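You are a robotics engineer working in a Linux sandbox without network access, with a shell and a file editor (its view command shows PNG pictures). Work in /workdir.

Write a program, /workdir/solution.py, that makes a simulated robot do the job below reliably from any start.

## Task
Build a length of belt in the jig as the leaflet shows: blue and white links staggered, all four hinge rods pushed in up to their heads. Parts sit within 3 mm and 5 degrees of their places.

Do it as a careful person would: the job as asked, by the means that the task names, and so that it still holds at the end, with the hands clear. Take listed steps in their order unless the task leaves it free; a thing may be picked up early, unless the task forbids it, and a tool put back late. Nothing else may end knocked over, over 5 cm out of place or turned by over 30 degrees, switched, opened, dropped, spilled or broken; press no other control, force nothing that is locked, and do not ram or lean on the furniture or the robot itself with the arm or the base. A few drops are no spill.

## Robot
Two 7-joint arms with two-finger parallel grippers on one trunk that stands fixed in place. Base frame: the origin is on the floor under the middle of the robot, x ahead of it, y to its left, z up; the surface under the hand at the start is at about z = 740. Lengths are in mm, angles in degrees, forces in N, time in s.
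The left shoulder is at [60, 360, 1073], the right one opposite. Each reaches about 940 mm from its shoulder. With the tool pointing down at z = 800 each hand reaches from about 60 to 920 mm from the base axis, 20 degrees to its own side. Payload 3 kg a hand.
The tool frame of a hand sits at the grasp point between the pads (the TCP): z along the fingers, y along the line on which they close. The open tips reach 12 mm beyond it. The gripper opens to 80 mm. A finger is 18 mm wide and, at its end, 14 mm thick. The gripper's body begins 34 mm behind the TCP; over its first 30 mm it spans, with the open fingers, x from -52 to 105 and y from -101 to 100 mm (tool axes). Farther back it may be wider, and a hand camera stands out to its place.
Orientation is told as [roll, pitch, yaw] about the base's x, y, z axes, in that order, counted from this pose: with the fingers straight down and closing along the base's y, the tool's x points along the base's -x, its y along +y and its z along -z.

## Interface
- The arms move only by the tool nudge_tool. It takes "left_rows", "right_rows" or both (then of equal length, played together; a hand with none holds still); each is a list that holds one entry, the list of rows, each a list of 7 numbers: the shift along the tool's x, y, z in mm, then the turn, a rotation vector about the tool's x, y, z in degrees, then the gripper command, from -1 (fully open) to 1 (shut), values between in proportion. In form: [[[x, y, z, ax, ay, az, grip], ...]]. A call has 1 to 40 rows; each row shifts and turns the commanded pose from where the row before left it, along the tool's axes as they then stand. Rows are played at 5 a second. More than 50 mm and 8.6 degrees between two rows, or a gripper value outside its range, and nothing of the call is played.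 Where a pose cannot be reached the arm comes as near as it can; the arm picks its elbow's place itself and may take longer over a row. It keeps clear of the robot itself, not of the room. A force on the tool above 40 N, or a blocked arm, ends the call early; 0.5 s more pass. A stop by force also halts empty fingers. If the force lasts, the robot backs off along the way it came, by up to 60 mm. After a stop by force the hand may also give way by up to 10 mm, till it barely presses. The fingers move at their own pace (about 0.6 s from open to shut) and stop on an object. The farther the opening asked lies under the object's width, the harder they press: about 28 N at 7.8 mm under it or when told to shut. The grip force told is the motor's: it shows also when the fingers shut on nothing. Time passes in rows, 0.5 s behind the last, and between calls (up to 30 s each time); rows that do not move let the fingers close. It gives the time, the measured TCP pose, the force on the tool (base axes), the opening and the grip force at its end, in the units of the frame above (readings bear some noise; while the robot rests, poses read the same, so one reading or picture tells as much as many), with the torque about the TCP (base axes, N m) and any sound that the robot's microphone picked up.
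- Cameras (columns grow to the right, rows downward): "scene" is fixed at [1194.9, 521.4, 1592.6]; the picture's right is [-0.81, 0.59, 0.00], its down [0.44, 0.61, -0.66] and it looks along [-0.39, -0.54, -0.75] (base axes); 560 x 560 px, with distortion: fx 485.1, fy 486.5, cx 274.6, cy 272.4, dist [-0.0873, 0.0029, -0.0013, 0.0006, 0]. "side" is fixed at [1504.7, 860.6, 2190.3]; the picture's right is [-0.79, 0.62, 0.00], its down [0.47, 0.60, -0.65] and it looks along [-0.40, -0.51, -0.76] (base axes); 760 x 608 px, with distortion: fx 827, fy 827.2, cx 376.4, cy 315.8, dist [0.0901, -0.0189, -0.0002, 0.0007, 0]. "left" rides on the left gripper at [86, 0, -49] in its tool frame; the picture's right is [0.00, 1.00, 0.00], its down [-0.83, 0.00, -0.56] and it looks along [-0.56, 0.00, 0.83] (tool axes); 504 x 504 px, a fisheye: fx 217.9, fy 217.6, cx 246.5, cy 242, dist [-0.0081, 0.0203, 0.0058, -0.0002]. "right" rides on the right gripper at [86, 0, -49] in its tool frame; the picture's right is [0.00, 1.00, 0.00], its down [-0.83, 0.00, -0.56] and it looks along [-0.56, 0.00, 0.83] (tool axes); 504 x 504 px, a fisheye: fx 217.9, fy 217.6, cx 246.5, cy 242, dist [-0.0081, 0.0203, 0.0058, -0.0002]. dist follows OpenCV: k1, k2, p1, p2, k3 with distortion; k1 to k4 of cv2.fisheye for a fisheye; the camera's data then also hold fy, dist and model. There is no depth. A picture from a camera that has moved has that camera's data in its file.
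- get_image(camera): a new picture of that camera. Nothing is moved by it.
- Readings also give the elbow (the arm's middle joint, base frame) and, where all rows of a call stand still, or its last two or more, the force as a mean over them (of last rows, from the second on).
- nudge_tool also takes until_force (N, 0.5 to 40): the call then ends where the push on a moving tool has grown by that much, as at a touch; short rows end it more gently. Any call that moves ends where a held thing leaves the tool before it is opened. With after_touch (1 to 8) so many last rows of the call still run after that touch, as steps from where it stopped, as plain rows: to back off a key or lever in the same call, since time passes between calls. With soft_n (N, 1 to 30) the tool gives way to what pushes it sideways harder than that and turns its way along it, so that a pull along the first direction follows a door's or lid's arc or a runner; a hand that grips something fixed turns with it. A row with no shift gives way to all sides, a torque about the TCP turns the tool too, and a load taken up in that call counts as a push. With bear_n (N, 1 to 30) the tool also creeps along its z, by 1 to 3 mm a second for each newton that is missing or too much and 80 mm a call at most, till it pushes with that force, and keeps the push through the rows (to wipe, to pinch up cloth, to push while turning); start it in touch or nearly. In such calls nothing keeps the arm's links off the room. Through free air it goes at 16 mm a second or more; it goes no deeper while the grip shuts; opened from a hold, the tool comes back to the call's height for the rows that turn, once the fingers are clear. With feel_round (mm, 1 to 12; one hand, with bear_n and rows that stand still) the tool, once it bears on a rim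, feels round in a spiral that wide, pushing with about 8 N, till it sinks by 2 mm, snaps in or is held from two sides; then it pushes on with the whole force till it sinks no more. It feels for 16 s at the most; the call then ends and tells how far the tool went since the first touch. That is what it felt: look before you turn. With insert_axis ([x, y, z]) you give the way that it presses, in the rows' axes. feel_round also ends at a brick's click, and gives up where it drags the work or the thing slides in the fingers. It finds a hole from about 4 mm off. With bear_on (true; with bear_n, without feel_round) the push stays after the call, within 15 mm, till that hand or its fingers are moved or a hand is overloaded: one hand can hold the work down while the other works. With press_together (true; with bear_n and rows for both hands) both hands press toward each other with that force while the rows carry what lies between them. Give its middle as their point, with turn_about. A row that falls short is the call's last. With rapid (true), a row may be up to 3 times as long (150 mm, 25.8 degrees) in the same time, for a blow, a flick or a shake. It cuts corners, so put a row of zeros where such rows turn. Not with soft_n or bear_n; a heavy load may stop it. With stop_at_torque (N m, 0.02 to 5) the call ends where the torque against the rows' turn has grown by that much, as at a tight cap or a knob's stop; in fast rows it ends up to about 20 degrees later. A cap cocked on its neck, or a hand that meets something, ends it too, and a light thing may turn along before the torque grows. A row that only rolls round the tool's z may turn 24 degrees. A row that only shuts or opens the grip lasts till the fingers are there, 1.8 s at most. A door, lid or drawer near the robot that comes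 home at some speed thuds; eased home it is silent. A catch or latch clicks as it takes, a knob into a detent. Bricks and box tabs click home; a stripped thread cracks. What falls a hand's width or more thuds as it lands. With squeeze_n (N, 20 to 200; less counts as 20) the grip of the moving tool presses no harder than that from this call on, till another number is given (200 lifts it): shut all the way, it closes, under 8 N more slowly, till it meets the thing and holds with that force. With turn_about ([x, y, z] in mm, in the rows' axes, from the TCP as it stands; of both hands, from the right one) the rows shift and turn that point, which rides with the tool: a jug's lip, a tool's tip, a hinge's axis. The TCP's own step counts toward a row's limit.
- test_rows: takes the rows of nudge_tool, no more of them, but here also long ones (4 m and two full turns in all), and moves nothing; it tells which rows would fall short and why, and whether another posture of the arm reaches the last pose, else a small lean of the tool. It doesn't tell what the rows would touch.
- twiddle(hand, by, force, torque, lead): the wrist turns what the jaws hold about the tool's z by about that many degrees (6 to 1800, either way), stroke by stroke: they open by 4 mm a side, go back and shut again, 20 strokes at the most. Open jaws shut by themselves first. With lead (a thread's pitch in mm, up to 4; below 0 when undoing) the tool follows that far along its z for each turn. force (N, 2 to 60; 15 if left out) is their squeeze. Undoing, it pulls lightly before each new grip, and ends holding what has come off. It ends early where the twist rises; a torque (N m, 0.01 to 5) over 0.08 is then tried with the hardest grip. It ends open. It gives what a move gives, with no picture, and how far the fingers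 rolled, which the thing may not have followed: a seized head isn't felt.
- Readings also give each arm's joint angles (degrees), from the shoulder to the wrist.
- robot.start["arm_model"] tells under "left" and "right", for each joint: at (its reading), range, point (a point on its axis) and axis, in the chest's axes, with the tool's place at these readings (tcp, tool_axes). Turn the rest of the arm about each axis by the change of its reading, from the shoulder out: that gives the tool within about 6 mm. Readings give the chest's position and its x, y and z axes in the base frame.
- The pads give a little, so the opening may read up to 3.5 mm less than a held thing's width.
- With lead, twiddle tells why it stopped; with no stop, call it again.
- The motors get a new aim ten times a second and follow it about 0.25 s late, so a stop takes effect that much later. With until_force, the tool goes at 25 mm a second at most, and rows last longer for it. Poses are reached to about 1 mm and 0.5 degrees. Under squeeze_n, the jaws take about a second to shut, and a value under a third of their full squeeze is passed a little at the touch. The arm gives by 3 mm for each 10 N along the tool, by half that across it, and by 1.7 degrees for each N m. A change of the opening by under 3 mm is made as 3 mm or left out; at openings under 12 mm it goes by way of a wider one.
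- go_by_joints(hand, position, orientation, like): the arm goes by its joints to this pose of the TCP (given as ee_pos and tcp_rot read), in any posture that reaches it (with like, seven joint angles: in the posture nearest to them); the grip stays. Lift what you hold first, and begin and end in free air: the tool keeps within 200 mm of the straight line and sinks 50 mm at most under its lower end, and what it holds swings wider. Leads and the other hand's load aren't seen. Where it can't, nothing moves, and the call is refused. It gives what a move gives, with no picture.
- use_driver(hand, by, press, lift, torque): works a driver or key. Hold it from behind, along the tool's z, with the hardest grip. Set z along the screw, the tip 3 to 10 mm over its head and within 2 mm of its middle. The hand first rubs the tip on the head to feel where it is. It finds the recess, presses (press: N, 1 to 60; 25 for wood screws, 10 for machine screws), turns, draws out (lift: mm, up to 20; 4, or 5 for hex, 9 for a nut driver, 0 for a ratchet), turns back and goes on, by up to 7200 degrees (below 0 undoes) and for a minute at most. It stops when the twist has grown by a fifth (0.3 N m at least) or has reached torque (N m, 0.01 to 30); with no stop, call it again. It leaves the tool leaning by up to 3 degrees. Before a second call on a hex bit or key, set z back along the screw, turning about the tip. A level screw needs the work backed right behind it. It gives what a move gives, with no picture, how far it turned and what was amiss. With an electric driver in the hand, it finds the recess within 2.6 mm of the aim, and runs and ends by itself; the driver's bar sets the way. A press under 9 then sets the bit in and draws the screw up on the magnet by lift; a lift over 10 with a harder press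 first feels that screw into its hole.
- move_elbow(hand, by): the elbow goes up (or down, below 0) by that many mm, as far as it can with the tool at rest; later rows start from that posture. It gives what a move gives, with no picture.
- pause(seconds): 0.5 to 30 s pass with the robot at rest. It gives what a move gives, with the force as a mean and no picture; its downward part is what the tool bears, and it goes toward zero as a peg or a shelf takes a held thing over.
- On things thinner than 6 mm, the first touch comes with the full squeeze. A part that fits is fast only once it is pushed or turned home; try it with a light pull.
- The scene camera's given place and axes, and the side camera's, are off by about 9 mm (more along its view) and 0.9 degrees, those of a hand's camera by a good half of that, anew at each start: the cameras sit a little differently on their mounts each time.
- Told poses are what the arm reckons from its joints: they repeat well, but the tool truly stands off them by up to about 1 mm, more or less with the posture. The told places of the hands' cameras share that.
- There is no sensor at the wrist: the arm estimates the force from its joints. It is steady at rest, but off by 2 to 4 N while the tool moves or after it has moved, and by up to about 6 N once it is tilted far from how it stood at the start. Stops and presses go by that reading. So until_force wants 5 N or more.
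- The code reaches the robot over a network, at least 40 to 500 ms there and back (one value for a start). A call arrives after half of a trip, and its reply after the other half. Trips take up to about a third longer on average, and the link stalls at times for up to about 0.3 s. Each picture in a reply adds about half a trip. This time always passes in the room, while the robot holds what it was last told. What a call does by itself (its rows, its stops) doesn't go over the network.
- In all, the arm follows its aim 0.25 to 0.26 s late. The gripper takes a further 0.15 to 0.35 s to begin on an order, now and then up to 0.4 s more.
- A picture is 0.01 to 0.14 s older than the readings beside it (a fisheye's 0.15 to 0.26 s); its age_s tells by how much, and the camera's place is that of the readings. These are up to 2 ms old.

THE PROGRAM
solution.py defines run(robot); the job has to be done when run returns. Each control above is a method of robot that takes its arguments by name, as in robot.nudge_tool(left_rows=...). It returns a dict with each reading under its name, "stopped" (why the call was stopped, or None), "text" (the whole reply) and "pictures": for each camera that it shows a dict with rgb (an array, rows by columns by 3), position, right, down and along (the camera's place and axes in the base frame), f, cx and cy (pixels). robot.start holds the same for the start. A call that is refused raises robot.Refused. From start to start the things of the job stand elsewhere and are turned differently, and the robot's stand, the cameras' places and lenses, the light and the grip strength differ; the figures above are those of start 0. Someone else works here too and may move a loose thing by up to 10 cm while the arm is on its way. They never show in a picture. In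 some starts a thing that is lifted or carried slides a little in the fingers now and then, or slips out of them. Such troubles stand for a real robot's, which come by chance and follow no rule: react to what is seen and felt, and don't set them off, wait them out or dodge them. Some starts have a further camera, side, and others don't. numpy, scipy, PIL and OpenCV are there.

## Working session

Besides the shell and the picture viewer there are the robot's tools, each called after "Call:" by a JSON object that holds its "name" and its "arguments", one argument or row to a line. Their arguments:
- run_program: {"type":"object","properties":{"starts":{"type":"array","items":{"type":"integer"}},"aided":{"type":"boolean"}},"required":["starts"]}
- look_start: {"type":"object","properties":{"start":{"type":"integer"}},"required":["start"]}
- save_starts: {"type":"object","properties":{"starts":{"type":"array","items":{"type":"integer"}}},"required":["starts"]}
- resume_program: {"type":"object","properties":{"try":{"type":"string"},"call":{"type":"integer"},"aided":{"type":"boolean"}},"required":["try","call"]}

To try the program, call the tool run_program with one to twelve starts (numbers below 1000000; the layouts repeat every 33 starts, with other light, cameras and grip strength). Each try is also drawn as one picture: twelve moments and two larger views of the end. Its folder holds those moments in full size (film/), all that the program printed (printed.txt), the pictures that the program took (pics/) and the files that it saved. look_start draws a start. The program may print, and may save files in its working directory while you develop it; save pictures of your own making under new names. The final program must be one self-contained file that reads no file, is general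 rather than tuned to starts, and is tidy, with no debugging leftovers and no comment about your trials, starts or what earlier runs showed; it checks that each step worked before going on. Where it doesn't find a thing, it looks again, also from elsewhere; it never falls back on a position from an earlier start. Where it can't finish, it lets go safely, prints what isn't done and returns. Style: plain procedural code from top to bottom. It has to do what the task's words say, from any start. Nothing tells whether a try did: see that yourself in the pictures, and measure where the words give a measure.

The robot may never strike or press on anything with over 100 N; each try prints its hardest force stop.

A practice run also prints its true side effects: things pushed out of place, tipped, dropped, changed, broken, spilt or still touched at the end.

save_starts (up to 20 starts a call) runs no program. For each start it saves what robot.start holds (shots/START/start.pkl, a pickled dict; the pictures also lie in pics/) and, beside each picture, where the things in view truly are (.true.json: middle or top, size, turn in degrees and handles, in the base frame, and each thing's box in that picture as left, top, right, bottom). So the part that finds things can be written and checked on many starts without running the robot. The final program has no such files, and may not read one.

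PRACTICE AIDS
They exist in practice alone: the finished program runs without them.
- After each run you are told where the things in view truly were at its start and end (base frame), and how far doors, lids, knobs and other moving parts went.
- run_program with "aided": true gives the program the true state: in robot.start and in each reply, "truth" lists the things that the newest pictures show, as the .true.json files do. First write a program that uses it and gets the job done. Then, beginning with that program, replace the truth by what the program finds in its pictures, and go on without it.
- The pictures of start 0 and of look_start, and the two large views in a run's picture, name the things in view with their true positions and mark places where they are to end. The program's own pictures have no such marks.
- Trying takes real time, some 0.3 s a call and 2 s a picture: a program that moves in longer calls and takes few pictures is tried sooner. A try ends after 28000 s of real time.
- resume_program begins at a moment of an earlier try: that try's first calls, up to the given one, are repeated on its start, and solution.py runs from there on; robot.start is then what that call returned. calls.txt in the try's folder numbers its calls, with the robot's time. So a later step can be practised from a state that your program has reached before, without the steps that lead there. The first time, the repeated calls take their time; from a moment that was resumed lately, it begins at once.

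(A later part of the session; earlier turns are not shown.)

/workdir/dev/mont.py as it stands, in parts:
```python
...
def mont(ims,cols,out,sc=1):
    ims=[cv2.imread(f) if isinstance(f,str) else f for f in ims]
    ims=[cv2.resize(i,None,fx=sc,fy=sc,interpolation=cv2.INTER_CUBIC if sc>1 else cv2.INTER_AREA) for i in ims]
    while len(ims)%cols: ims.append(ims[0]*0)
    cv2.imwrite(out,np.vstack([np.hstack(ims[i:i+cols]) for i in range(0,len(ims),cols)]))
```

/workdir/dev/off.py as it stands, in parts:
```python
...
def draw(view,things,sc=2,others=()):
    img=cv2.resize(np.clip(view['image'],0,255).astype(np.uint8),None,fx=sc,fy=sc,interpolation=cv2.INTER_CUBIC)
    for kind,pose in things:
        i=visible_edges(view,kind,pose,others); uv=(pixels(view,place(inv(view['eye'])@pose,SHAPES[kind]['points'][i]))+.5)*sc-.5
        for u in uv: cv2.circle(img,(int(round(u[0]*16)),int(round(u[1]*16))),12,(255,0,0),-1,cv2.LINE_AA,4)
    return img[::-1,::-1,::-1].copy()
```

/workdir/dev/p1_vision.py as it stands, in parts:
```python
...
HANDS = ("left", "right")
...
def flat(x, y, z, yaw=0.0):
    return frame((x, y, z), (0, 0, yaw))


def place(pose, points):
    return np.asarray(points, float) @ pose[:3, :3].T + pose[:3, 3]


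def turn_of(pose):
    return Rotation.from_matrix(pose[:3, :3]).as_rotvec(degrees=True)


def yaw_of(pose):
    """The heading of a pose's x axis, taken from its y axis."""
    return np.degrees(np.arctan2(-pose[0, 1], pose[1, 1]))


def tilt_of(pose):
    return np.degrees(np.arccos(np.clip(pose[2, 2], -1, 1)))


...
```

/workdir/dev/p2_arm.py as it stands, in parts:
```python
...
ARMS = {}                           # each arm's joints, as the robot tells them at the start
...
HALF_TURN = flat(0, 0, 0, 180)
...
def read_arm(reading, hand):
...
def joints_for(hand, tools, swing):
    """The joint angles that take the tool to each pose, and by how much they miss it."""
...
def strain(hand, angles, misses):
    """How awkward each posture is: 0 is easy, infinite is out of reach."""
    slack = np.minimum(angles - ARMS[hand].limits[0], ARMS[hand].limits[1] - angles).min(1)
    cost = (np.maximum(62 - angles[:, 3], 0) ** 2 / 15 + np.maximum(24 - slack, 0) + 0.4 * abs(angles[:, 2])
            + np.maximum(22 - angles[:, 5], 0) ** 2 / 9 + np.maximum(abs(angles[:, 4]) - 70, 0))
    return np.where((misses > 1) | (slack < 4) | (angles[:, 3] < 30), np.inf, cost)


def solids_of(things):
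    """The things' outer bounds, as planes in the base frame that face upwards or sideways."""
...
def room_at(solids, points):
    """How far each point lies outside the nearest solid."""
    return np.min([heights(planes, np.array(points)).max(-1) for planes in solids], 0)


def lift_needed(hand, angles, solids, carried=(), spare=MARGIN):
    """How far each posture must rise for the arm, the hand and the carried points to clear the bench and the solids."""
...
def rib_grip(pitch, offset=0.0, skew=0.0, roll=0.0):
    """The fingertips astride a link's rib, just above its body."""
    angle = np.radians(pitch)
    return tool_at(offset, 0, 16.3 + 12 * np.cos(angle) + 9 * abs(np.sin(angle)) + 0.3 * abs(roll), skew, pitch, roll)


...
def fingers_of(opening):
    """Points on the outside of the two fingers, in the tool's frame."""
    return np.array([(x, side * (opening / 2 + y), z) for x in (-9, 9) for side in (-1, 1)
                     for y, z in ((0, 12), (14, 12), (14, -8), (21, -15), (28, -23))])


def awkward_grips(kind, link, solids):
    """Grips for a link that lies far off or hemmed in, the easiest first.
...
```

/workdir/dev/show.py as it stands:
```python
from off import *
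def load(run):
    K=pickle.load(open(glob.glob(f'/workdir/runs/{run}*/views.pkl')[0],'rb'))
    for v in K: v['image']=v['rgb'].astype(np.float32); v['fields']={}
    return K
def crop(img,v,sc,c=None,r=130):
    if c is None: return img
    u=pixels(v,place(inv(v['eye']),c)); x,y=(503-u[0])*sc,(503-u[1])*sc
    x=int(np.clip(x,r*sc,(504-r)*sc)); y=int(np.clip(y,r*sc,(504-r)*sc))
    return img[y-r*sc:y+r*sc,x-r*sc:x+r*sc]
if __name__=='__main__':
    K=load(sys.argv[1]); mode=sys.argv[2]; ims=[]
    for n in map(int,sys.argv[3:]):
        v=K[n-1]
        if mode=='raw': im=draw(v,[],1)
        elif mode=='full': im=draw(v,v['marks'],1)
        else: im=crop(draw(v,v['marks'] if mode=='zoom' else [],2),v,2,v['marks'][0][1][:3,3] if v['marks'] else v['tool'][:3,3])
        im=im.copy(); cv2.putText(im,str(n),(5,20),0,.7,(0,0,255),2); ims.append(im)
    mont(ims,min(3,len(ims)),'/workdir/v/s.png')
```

```bash
cd /workdir/dev; cat > t_fal.py <<'EOF'
from show import *
exec(open("p2_arm.py").read())
def loadF(run):
    K=load(run); F=pickle.load(open(f'/workdir/runs/{run}/fallen.pkl','rb')); C=pickle.load(open(f'/workdir/runs/{run}/calls.pkl','rb'))[1]
    for f in F:
        f['V']=[K[n] for n in f['views']]; f['run']=run
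        T={}
        for c in C[max(0,f['call']-14):f['call']]:
            if c[0]=='get_image':
                for t in c[2].get('truth',[]): T[(t['name'],tuple(t['centre']))]=t
        name={'blue':'long belt link','white':'short belt link','rod':'hinge rod'}[f['kind']]
        mid=lambda k,p: place(p,(-74,0,0) if k=='rod' else (0,0,14))
        known=[mid(k,p) for k,p in f['others'] if k==f['kind']]
        f['true']=[t for t in T.values() if t['name']==name and not any(norm(m-t['centre'])<6 for m in known)]
    return F
if __name__=='__main__':
    ims=[]
    for a in sys.argv[1:]:
        run,n=a.split(':'); f=[f for f in loadF(run) if f['views'][-1]==int(n)-1][0]
        print(a,f['kind'],f['middle'].round(),[(t['centre'],t['yaw'],t['tilt']) for t in f['true']])
        c=np.array(f['true'][0]['centre']) if f['true'] else f['middle']
        for v in f['V']: ims.append(crop(draw(v,[(f['kind'],f['found'][0])] if f['found'][1]>.45 else [],2),v,2,c,100))
    mont(ims,3 if len(ims)<7 else 6,'/workdir/v/s.png')
EOF
python3 t_fal.py 018_start133:42 018_start133:103 018_start133:141 018_start138:20 018_start138:85 018_start138:108 018_start144:52 018_start157:64; tail -n +1 ../runs/018_start138/log.txt | awk '/c985/{f=1} f' | grep -E "TESTDROP|FIND|FALLEN|LOST|PLAN|close|in hand|GAP" | head -12 | cut -c1-150
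```

```text
018_start133:42 blue [599. 118. 845.] [([595.0, 129.0, 785.0], -61.0, 46)]
018_start133:103 rod [721. -96. 744.] [([720.0, -96.0, 745.0], -144.0, 6)]
018_start133:141 rod [640.  30. 770.] [([581.0, -80.0, 773.0], -100.0, 62)]
018_start138:20 white [596. -42. 845.] [([593.0, -12.0, 795.0], 90.0, 90)]
018_start138:85 rod [641. -22. 838.] [([631.0, -127.0, 765.0], -85.0, 43)]
018_start138:108 rod [679. -28. 838.] [([637.0, -132.0, 760.0], -86.0, 10), ([685.0, -61.0, 778.0], -86.0, 90)]
018_start144:52 white [636. 105. 845.] [([621.0, 200.0, 753.0], -104.0, 144)]
018_start157:64 blue [603.   6. 845.] [([597.0, 21.0, 802.0], 85.0, 21)]
1714s c985 #133 r TESTDROP rod [156.4 2.7 43.0]
1724s c990 #133 r FIND AGAIN rod [643.1 -127.2 838.2]
1744s c1003 #136 r FALLEN rod 0.72 [615.2 -135.5 748.7] -97.38 22.29
1907s c1093 #151 l FALLEN rod 0.41 [612.2 -130.8 755.1] -100.91 18.72
2061s c1176 #166 r FALLEN rod 0.40 [635.5 16.5 806.6] 82.06 20.15
2223s c1266 #181 l FALLEN rod 0.43 [615.0 -134.9 748.7] -95.54 21.27
```

View /workdir/v/s.png

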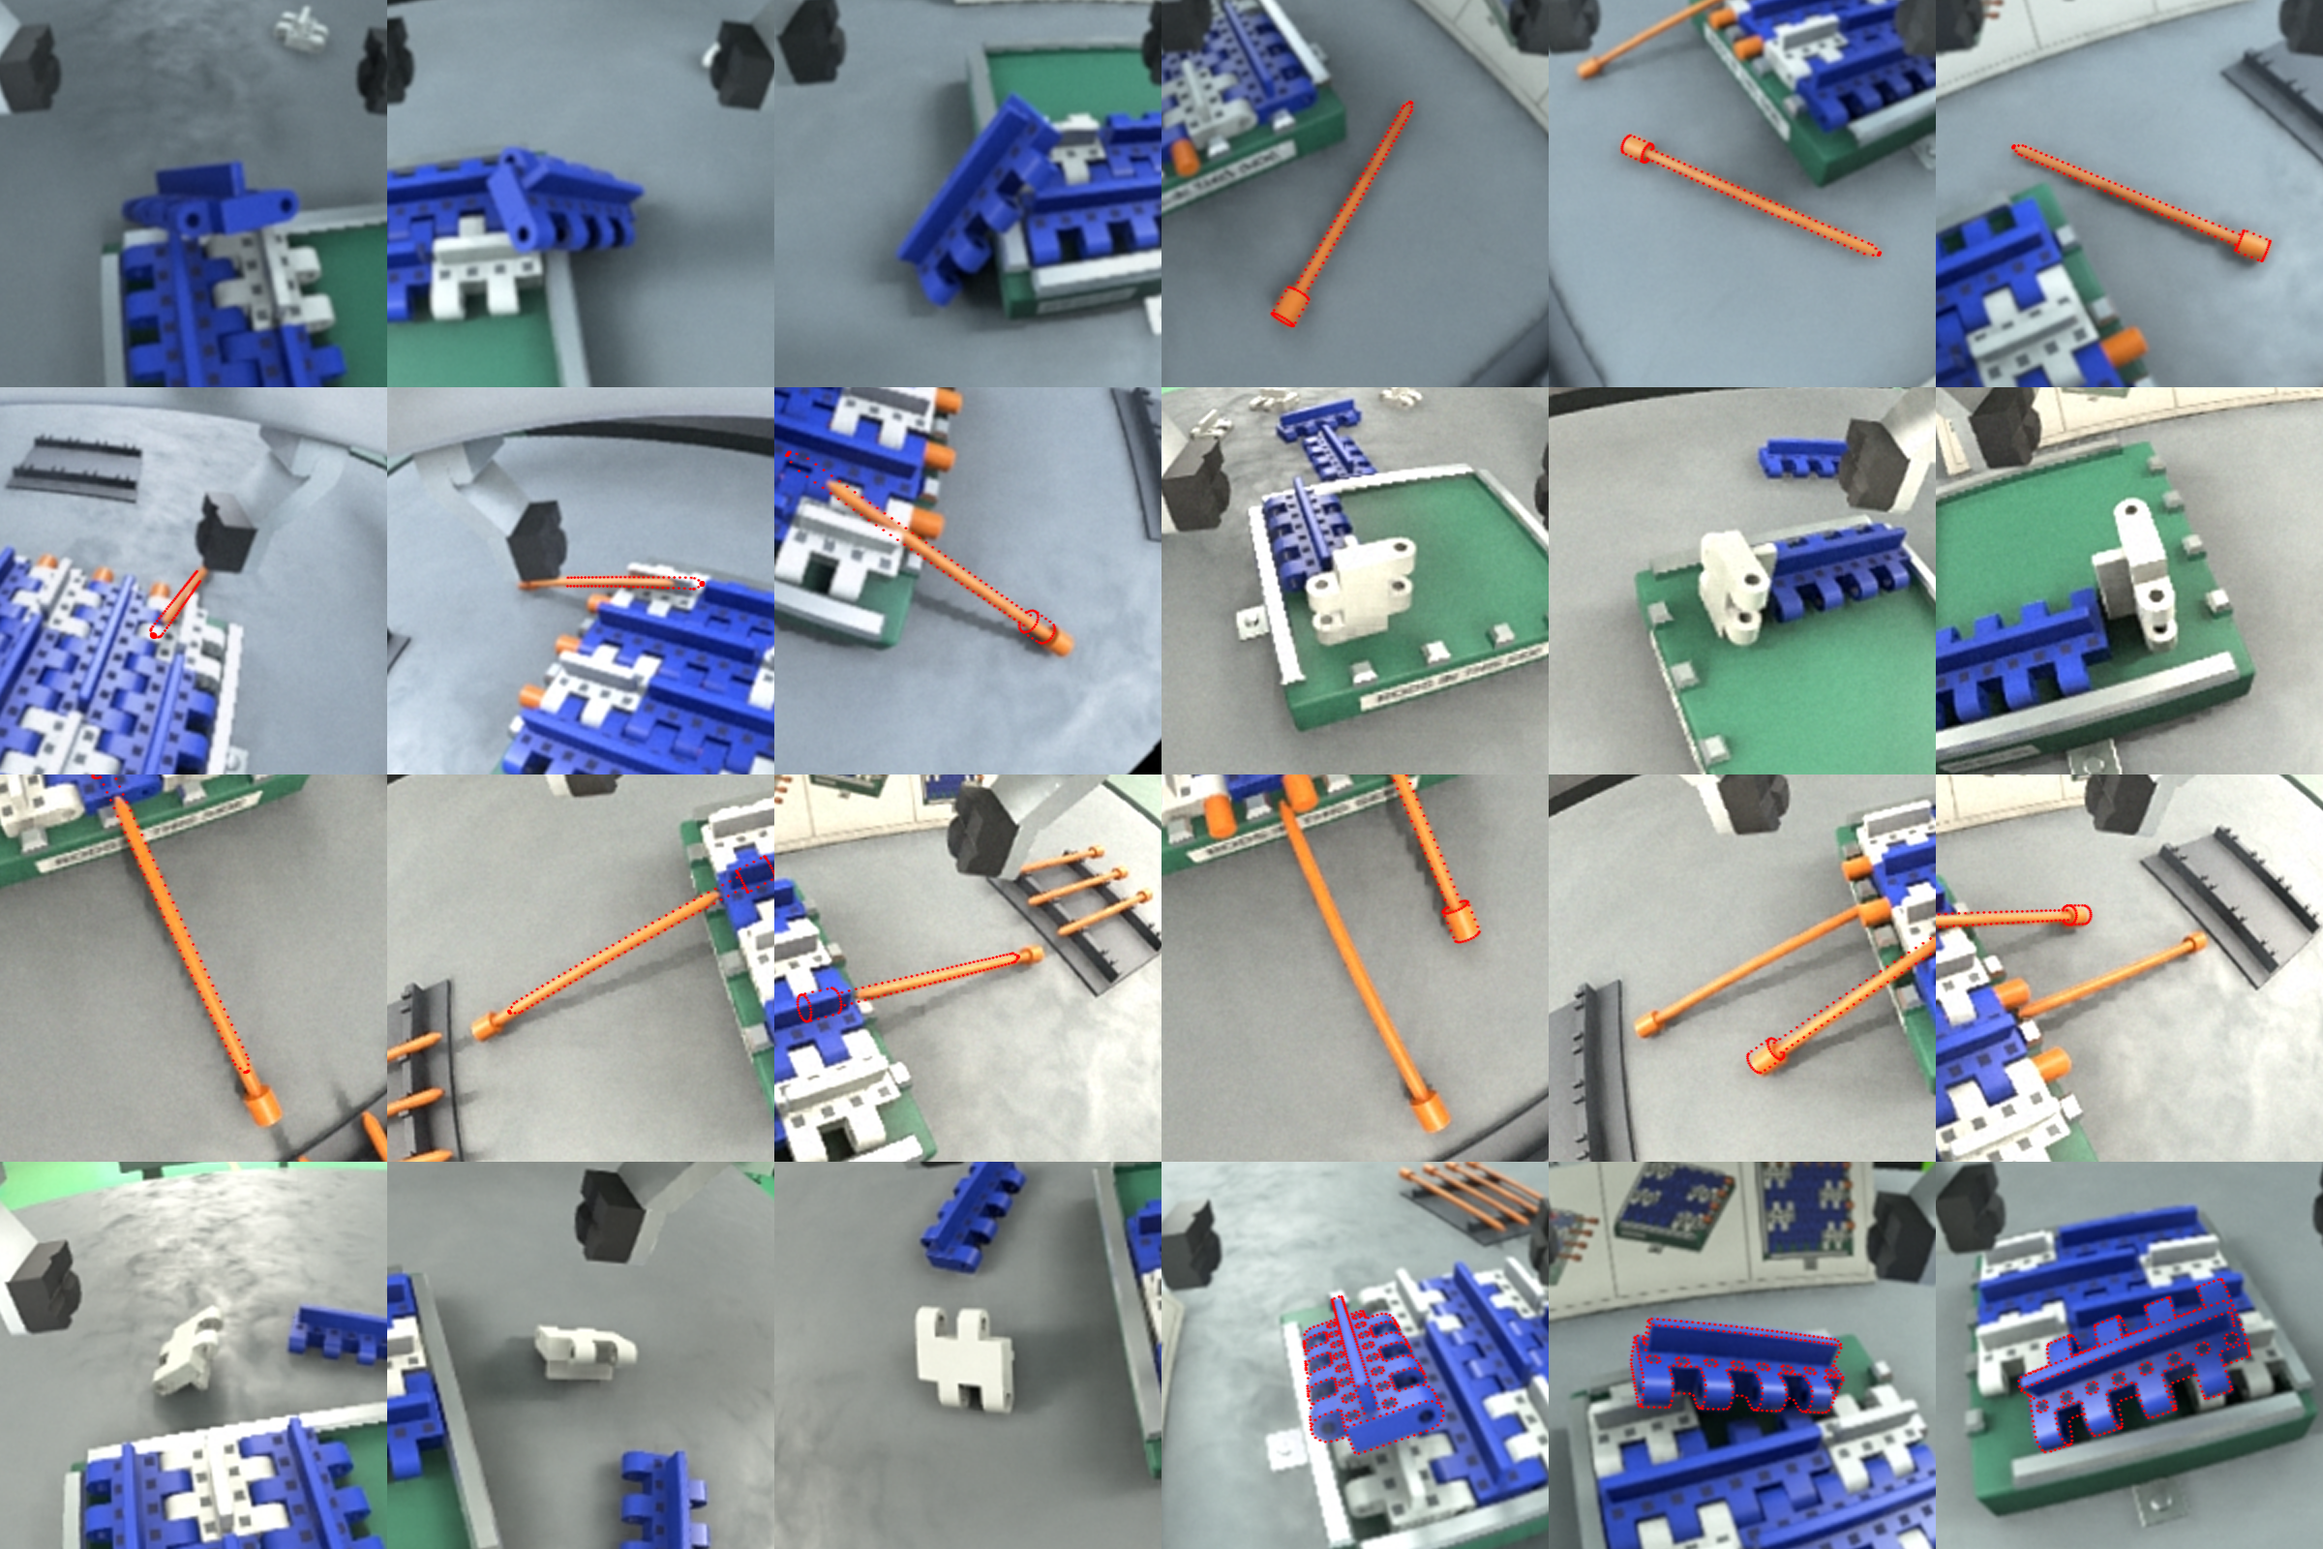

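```bash
cd /workdir/dev; awk '/c701 /{f=1} f' ../runs/018_start133/log.txt | grep -v stride | head -16 | cut -c1-210; cat > t_f2.py <<'EOF'
from t_fal import *
def setup(run,n):
    f=[f for f in loadF(run) if f['views'][-1]==n-1][0]
    st=pickle.load(open(f'/workdir/runs/{run}/calls.pkl','rb'))[0]; ARMS.update({h:read_arm(st,h) for h in HANDS})
    return f, solids_of(f['others']+f['rests'])
if __name__=='__main__':
    f,S=setup('018_start157',64); P=f['found'][0]; print(turn_of(inv(flat(0,0,0,yaw_of(P)))@P), place(inv(f['others'][0][1]),P[:3,3]), place(inv(f['others'][0][1]),f['others'][1][1][:3,3]))
    for h in HANDS:
      for st in (P,P@HALF_TURN):
        for roll in (0,10,-10,20,-20):
            g=rib_grip(0,0,0,roll); T=st@g; q,m=joints_for(h,T[None],0)
            print(h,roll,'tilt %.0f'%(180-tilt_of(T)),'strain',strain(h,q,m).round(),'lift',lift_needed(h,q,S).round(),'leaflet',lift_needed(h,q,S[1:2]).round(),'fingers',room_at(S,place(T,fingers_of(15))).min().round(1))
    print(len(awkward_grips('blue',P,S)))
EOF
python3 t_f2.py
```

```text
1104s c701 #95  found rod [660.8 -139.0 745.9] -144.33 0.64
1104s c701 #95 r PLAN ROD 38 [660.8 -139.0 745.9] 115.78 roll 12.00 [12.0 6.0 0.6]
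1104s c701 #95 r travel [661.1 -140.9 799.3] 35.43 rows 7 top 896.00 swing 0 lift 0 berth 16
1109s c705 #96 r close rod [660.9 -138.7 746.0] -144.35 moved 0.29 0.87 aslant [1.7 0.3 2.5] [0.0 -0.7 0.1] 0.90
1110s c706 #96 r settled 0 [-0.2 -0.4 0.1] [0.1 -0.1 -0.1] aim [0.0 0.0 0.0]
1113s c707 #96 r STOP stopped in row 8 (right hand): the force on the tool changed by as muc [661.3 -141.1 758.0] [661.3 -140.7 754.3] [0.6, 1.4, 3.0]
1113s c707 #96 r down 3.73 [0.0 -0.4 3.7]
1113s c707 #96 r MISSED 20.80
1116s c709 #96 r PLAN ROD 38 [660.9 -138.7 746.0] 160.72 roll 12.00 [12.0 6.0 0.6]
1116s c709 #96 r travel [661.3 -140.7 799.3] 35.40 rows 2 top 803.00 swing 0 lift 0 berth 16
1120s c713 #97 r close rod [660.6 -138.8 746.0] -144.34 moved 0.34 0.88 aslant [1.7 0.3 2.5] [0.0 -0.7 0.1] 0.90
1121s c714 #97 r settled 0 [0.0 -0.3 0.4] [0.1 -0.1 -0.1] aim [-0.0 0.0 0.0]
1123s c715 #97 r down 3.72 [0.5 0.2 3.7]
1123s c715 #97 r MISSED 20.50
1126s c717 #97 r PLAN ROD 38 [660.6 -138.8 746.0] 205.65 roll 12.00 [12.0 6.0 0.6]
1126s c717 #97 r travel [661.0 -140.8 799.3] 35.41 rows 2 top 799.32 swing 0 lift 0 berth 16
[-11.27734389  17.57852853  -1.74951351] [-2.14381993 60.47446592 18.41837087] [-48.0118555  190.00948632 -30.        ]
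left 0 tilt 21 strain [9.] lift [-41.] leaflet [-42.] fingers 7.2
left 10 tilt 17 strain [0.] lift [-41.] leaflet [-98.] fingers 6.2
left -10 tilt 28 strain [inf] lift [-43.] leaflet [-53.] fingers 9.3
left 20 tilt 19 strain [0.] lift [-33.] leaflet [-91.] fingers 5.6
left -20 tilt 36 strain [inf] lift [68.] leaflet [68.] fingers 13.9
left 0 tilt 21 strain [9.] lift [-42.] leaflet [-42.] fingers 7.2
left 10 tilt 28 strain [inf] lift [-47.] leaflet [-54.] fingers 9.3
left -10 tilt 17 strain [0.] lift [-45.] leaflet [-89.] fingers 6.2
left 20 tilt 36 strain [205.] lift [68.] leaflet [68.] fingers 13.9
left -20 tilt 19 strain [0.] lift [-33.] leaflet [-90.] fingers 5.6
right 0 tilt 21 strain [0.] lift [-41.] leaflet [-57.] fingers 7.2
right 10 tilt 17 strain [0.] lift [-41.] leaflet [-98.] fingers 6.2
right -10 tilt 28 strain [0.] lift [-9.] leaflet [-9.] fingers 9.3
right 20 tilt 19 strain [0.] lift [-33.] leaflet [-91.] fingers 5.6
right -20 tilt 36 strain [0.] lift [22.] leaflet [22.] fingers 13.9
right 0 tilt 21 strain [inf] lift [-48.] leaflet [-57.] fingers 7.2
right 10 tilt 28 strain [11.] lift [-9.] leaflet [-9.] fingers 9.3
right -10 tilt 17 strain [inf] lift [-45.] leaflet [-89.] fingers 6.2
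right 20 tilt 36 strain [0.] lift [22.] leaflet [22.] fingers 13.9
right -20 tilt 19 strain [inf] lift [-40.] leaflet [-89.] fingers 5.6
120
```

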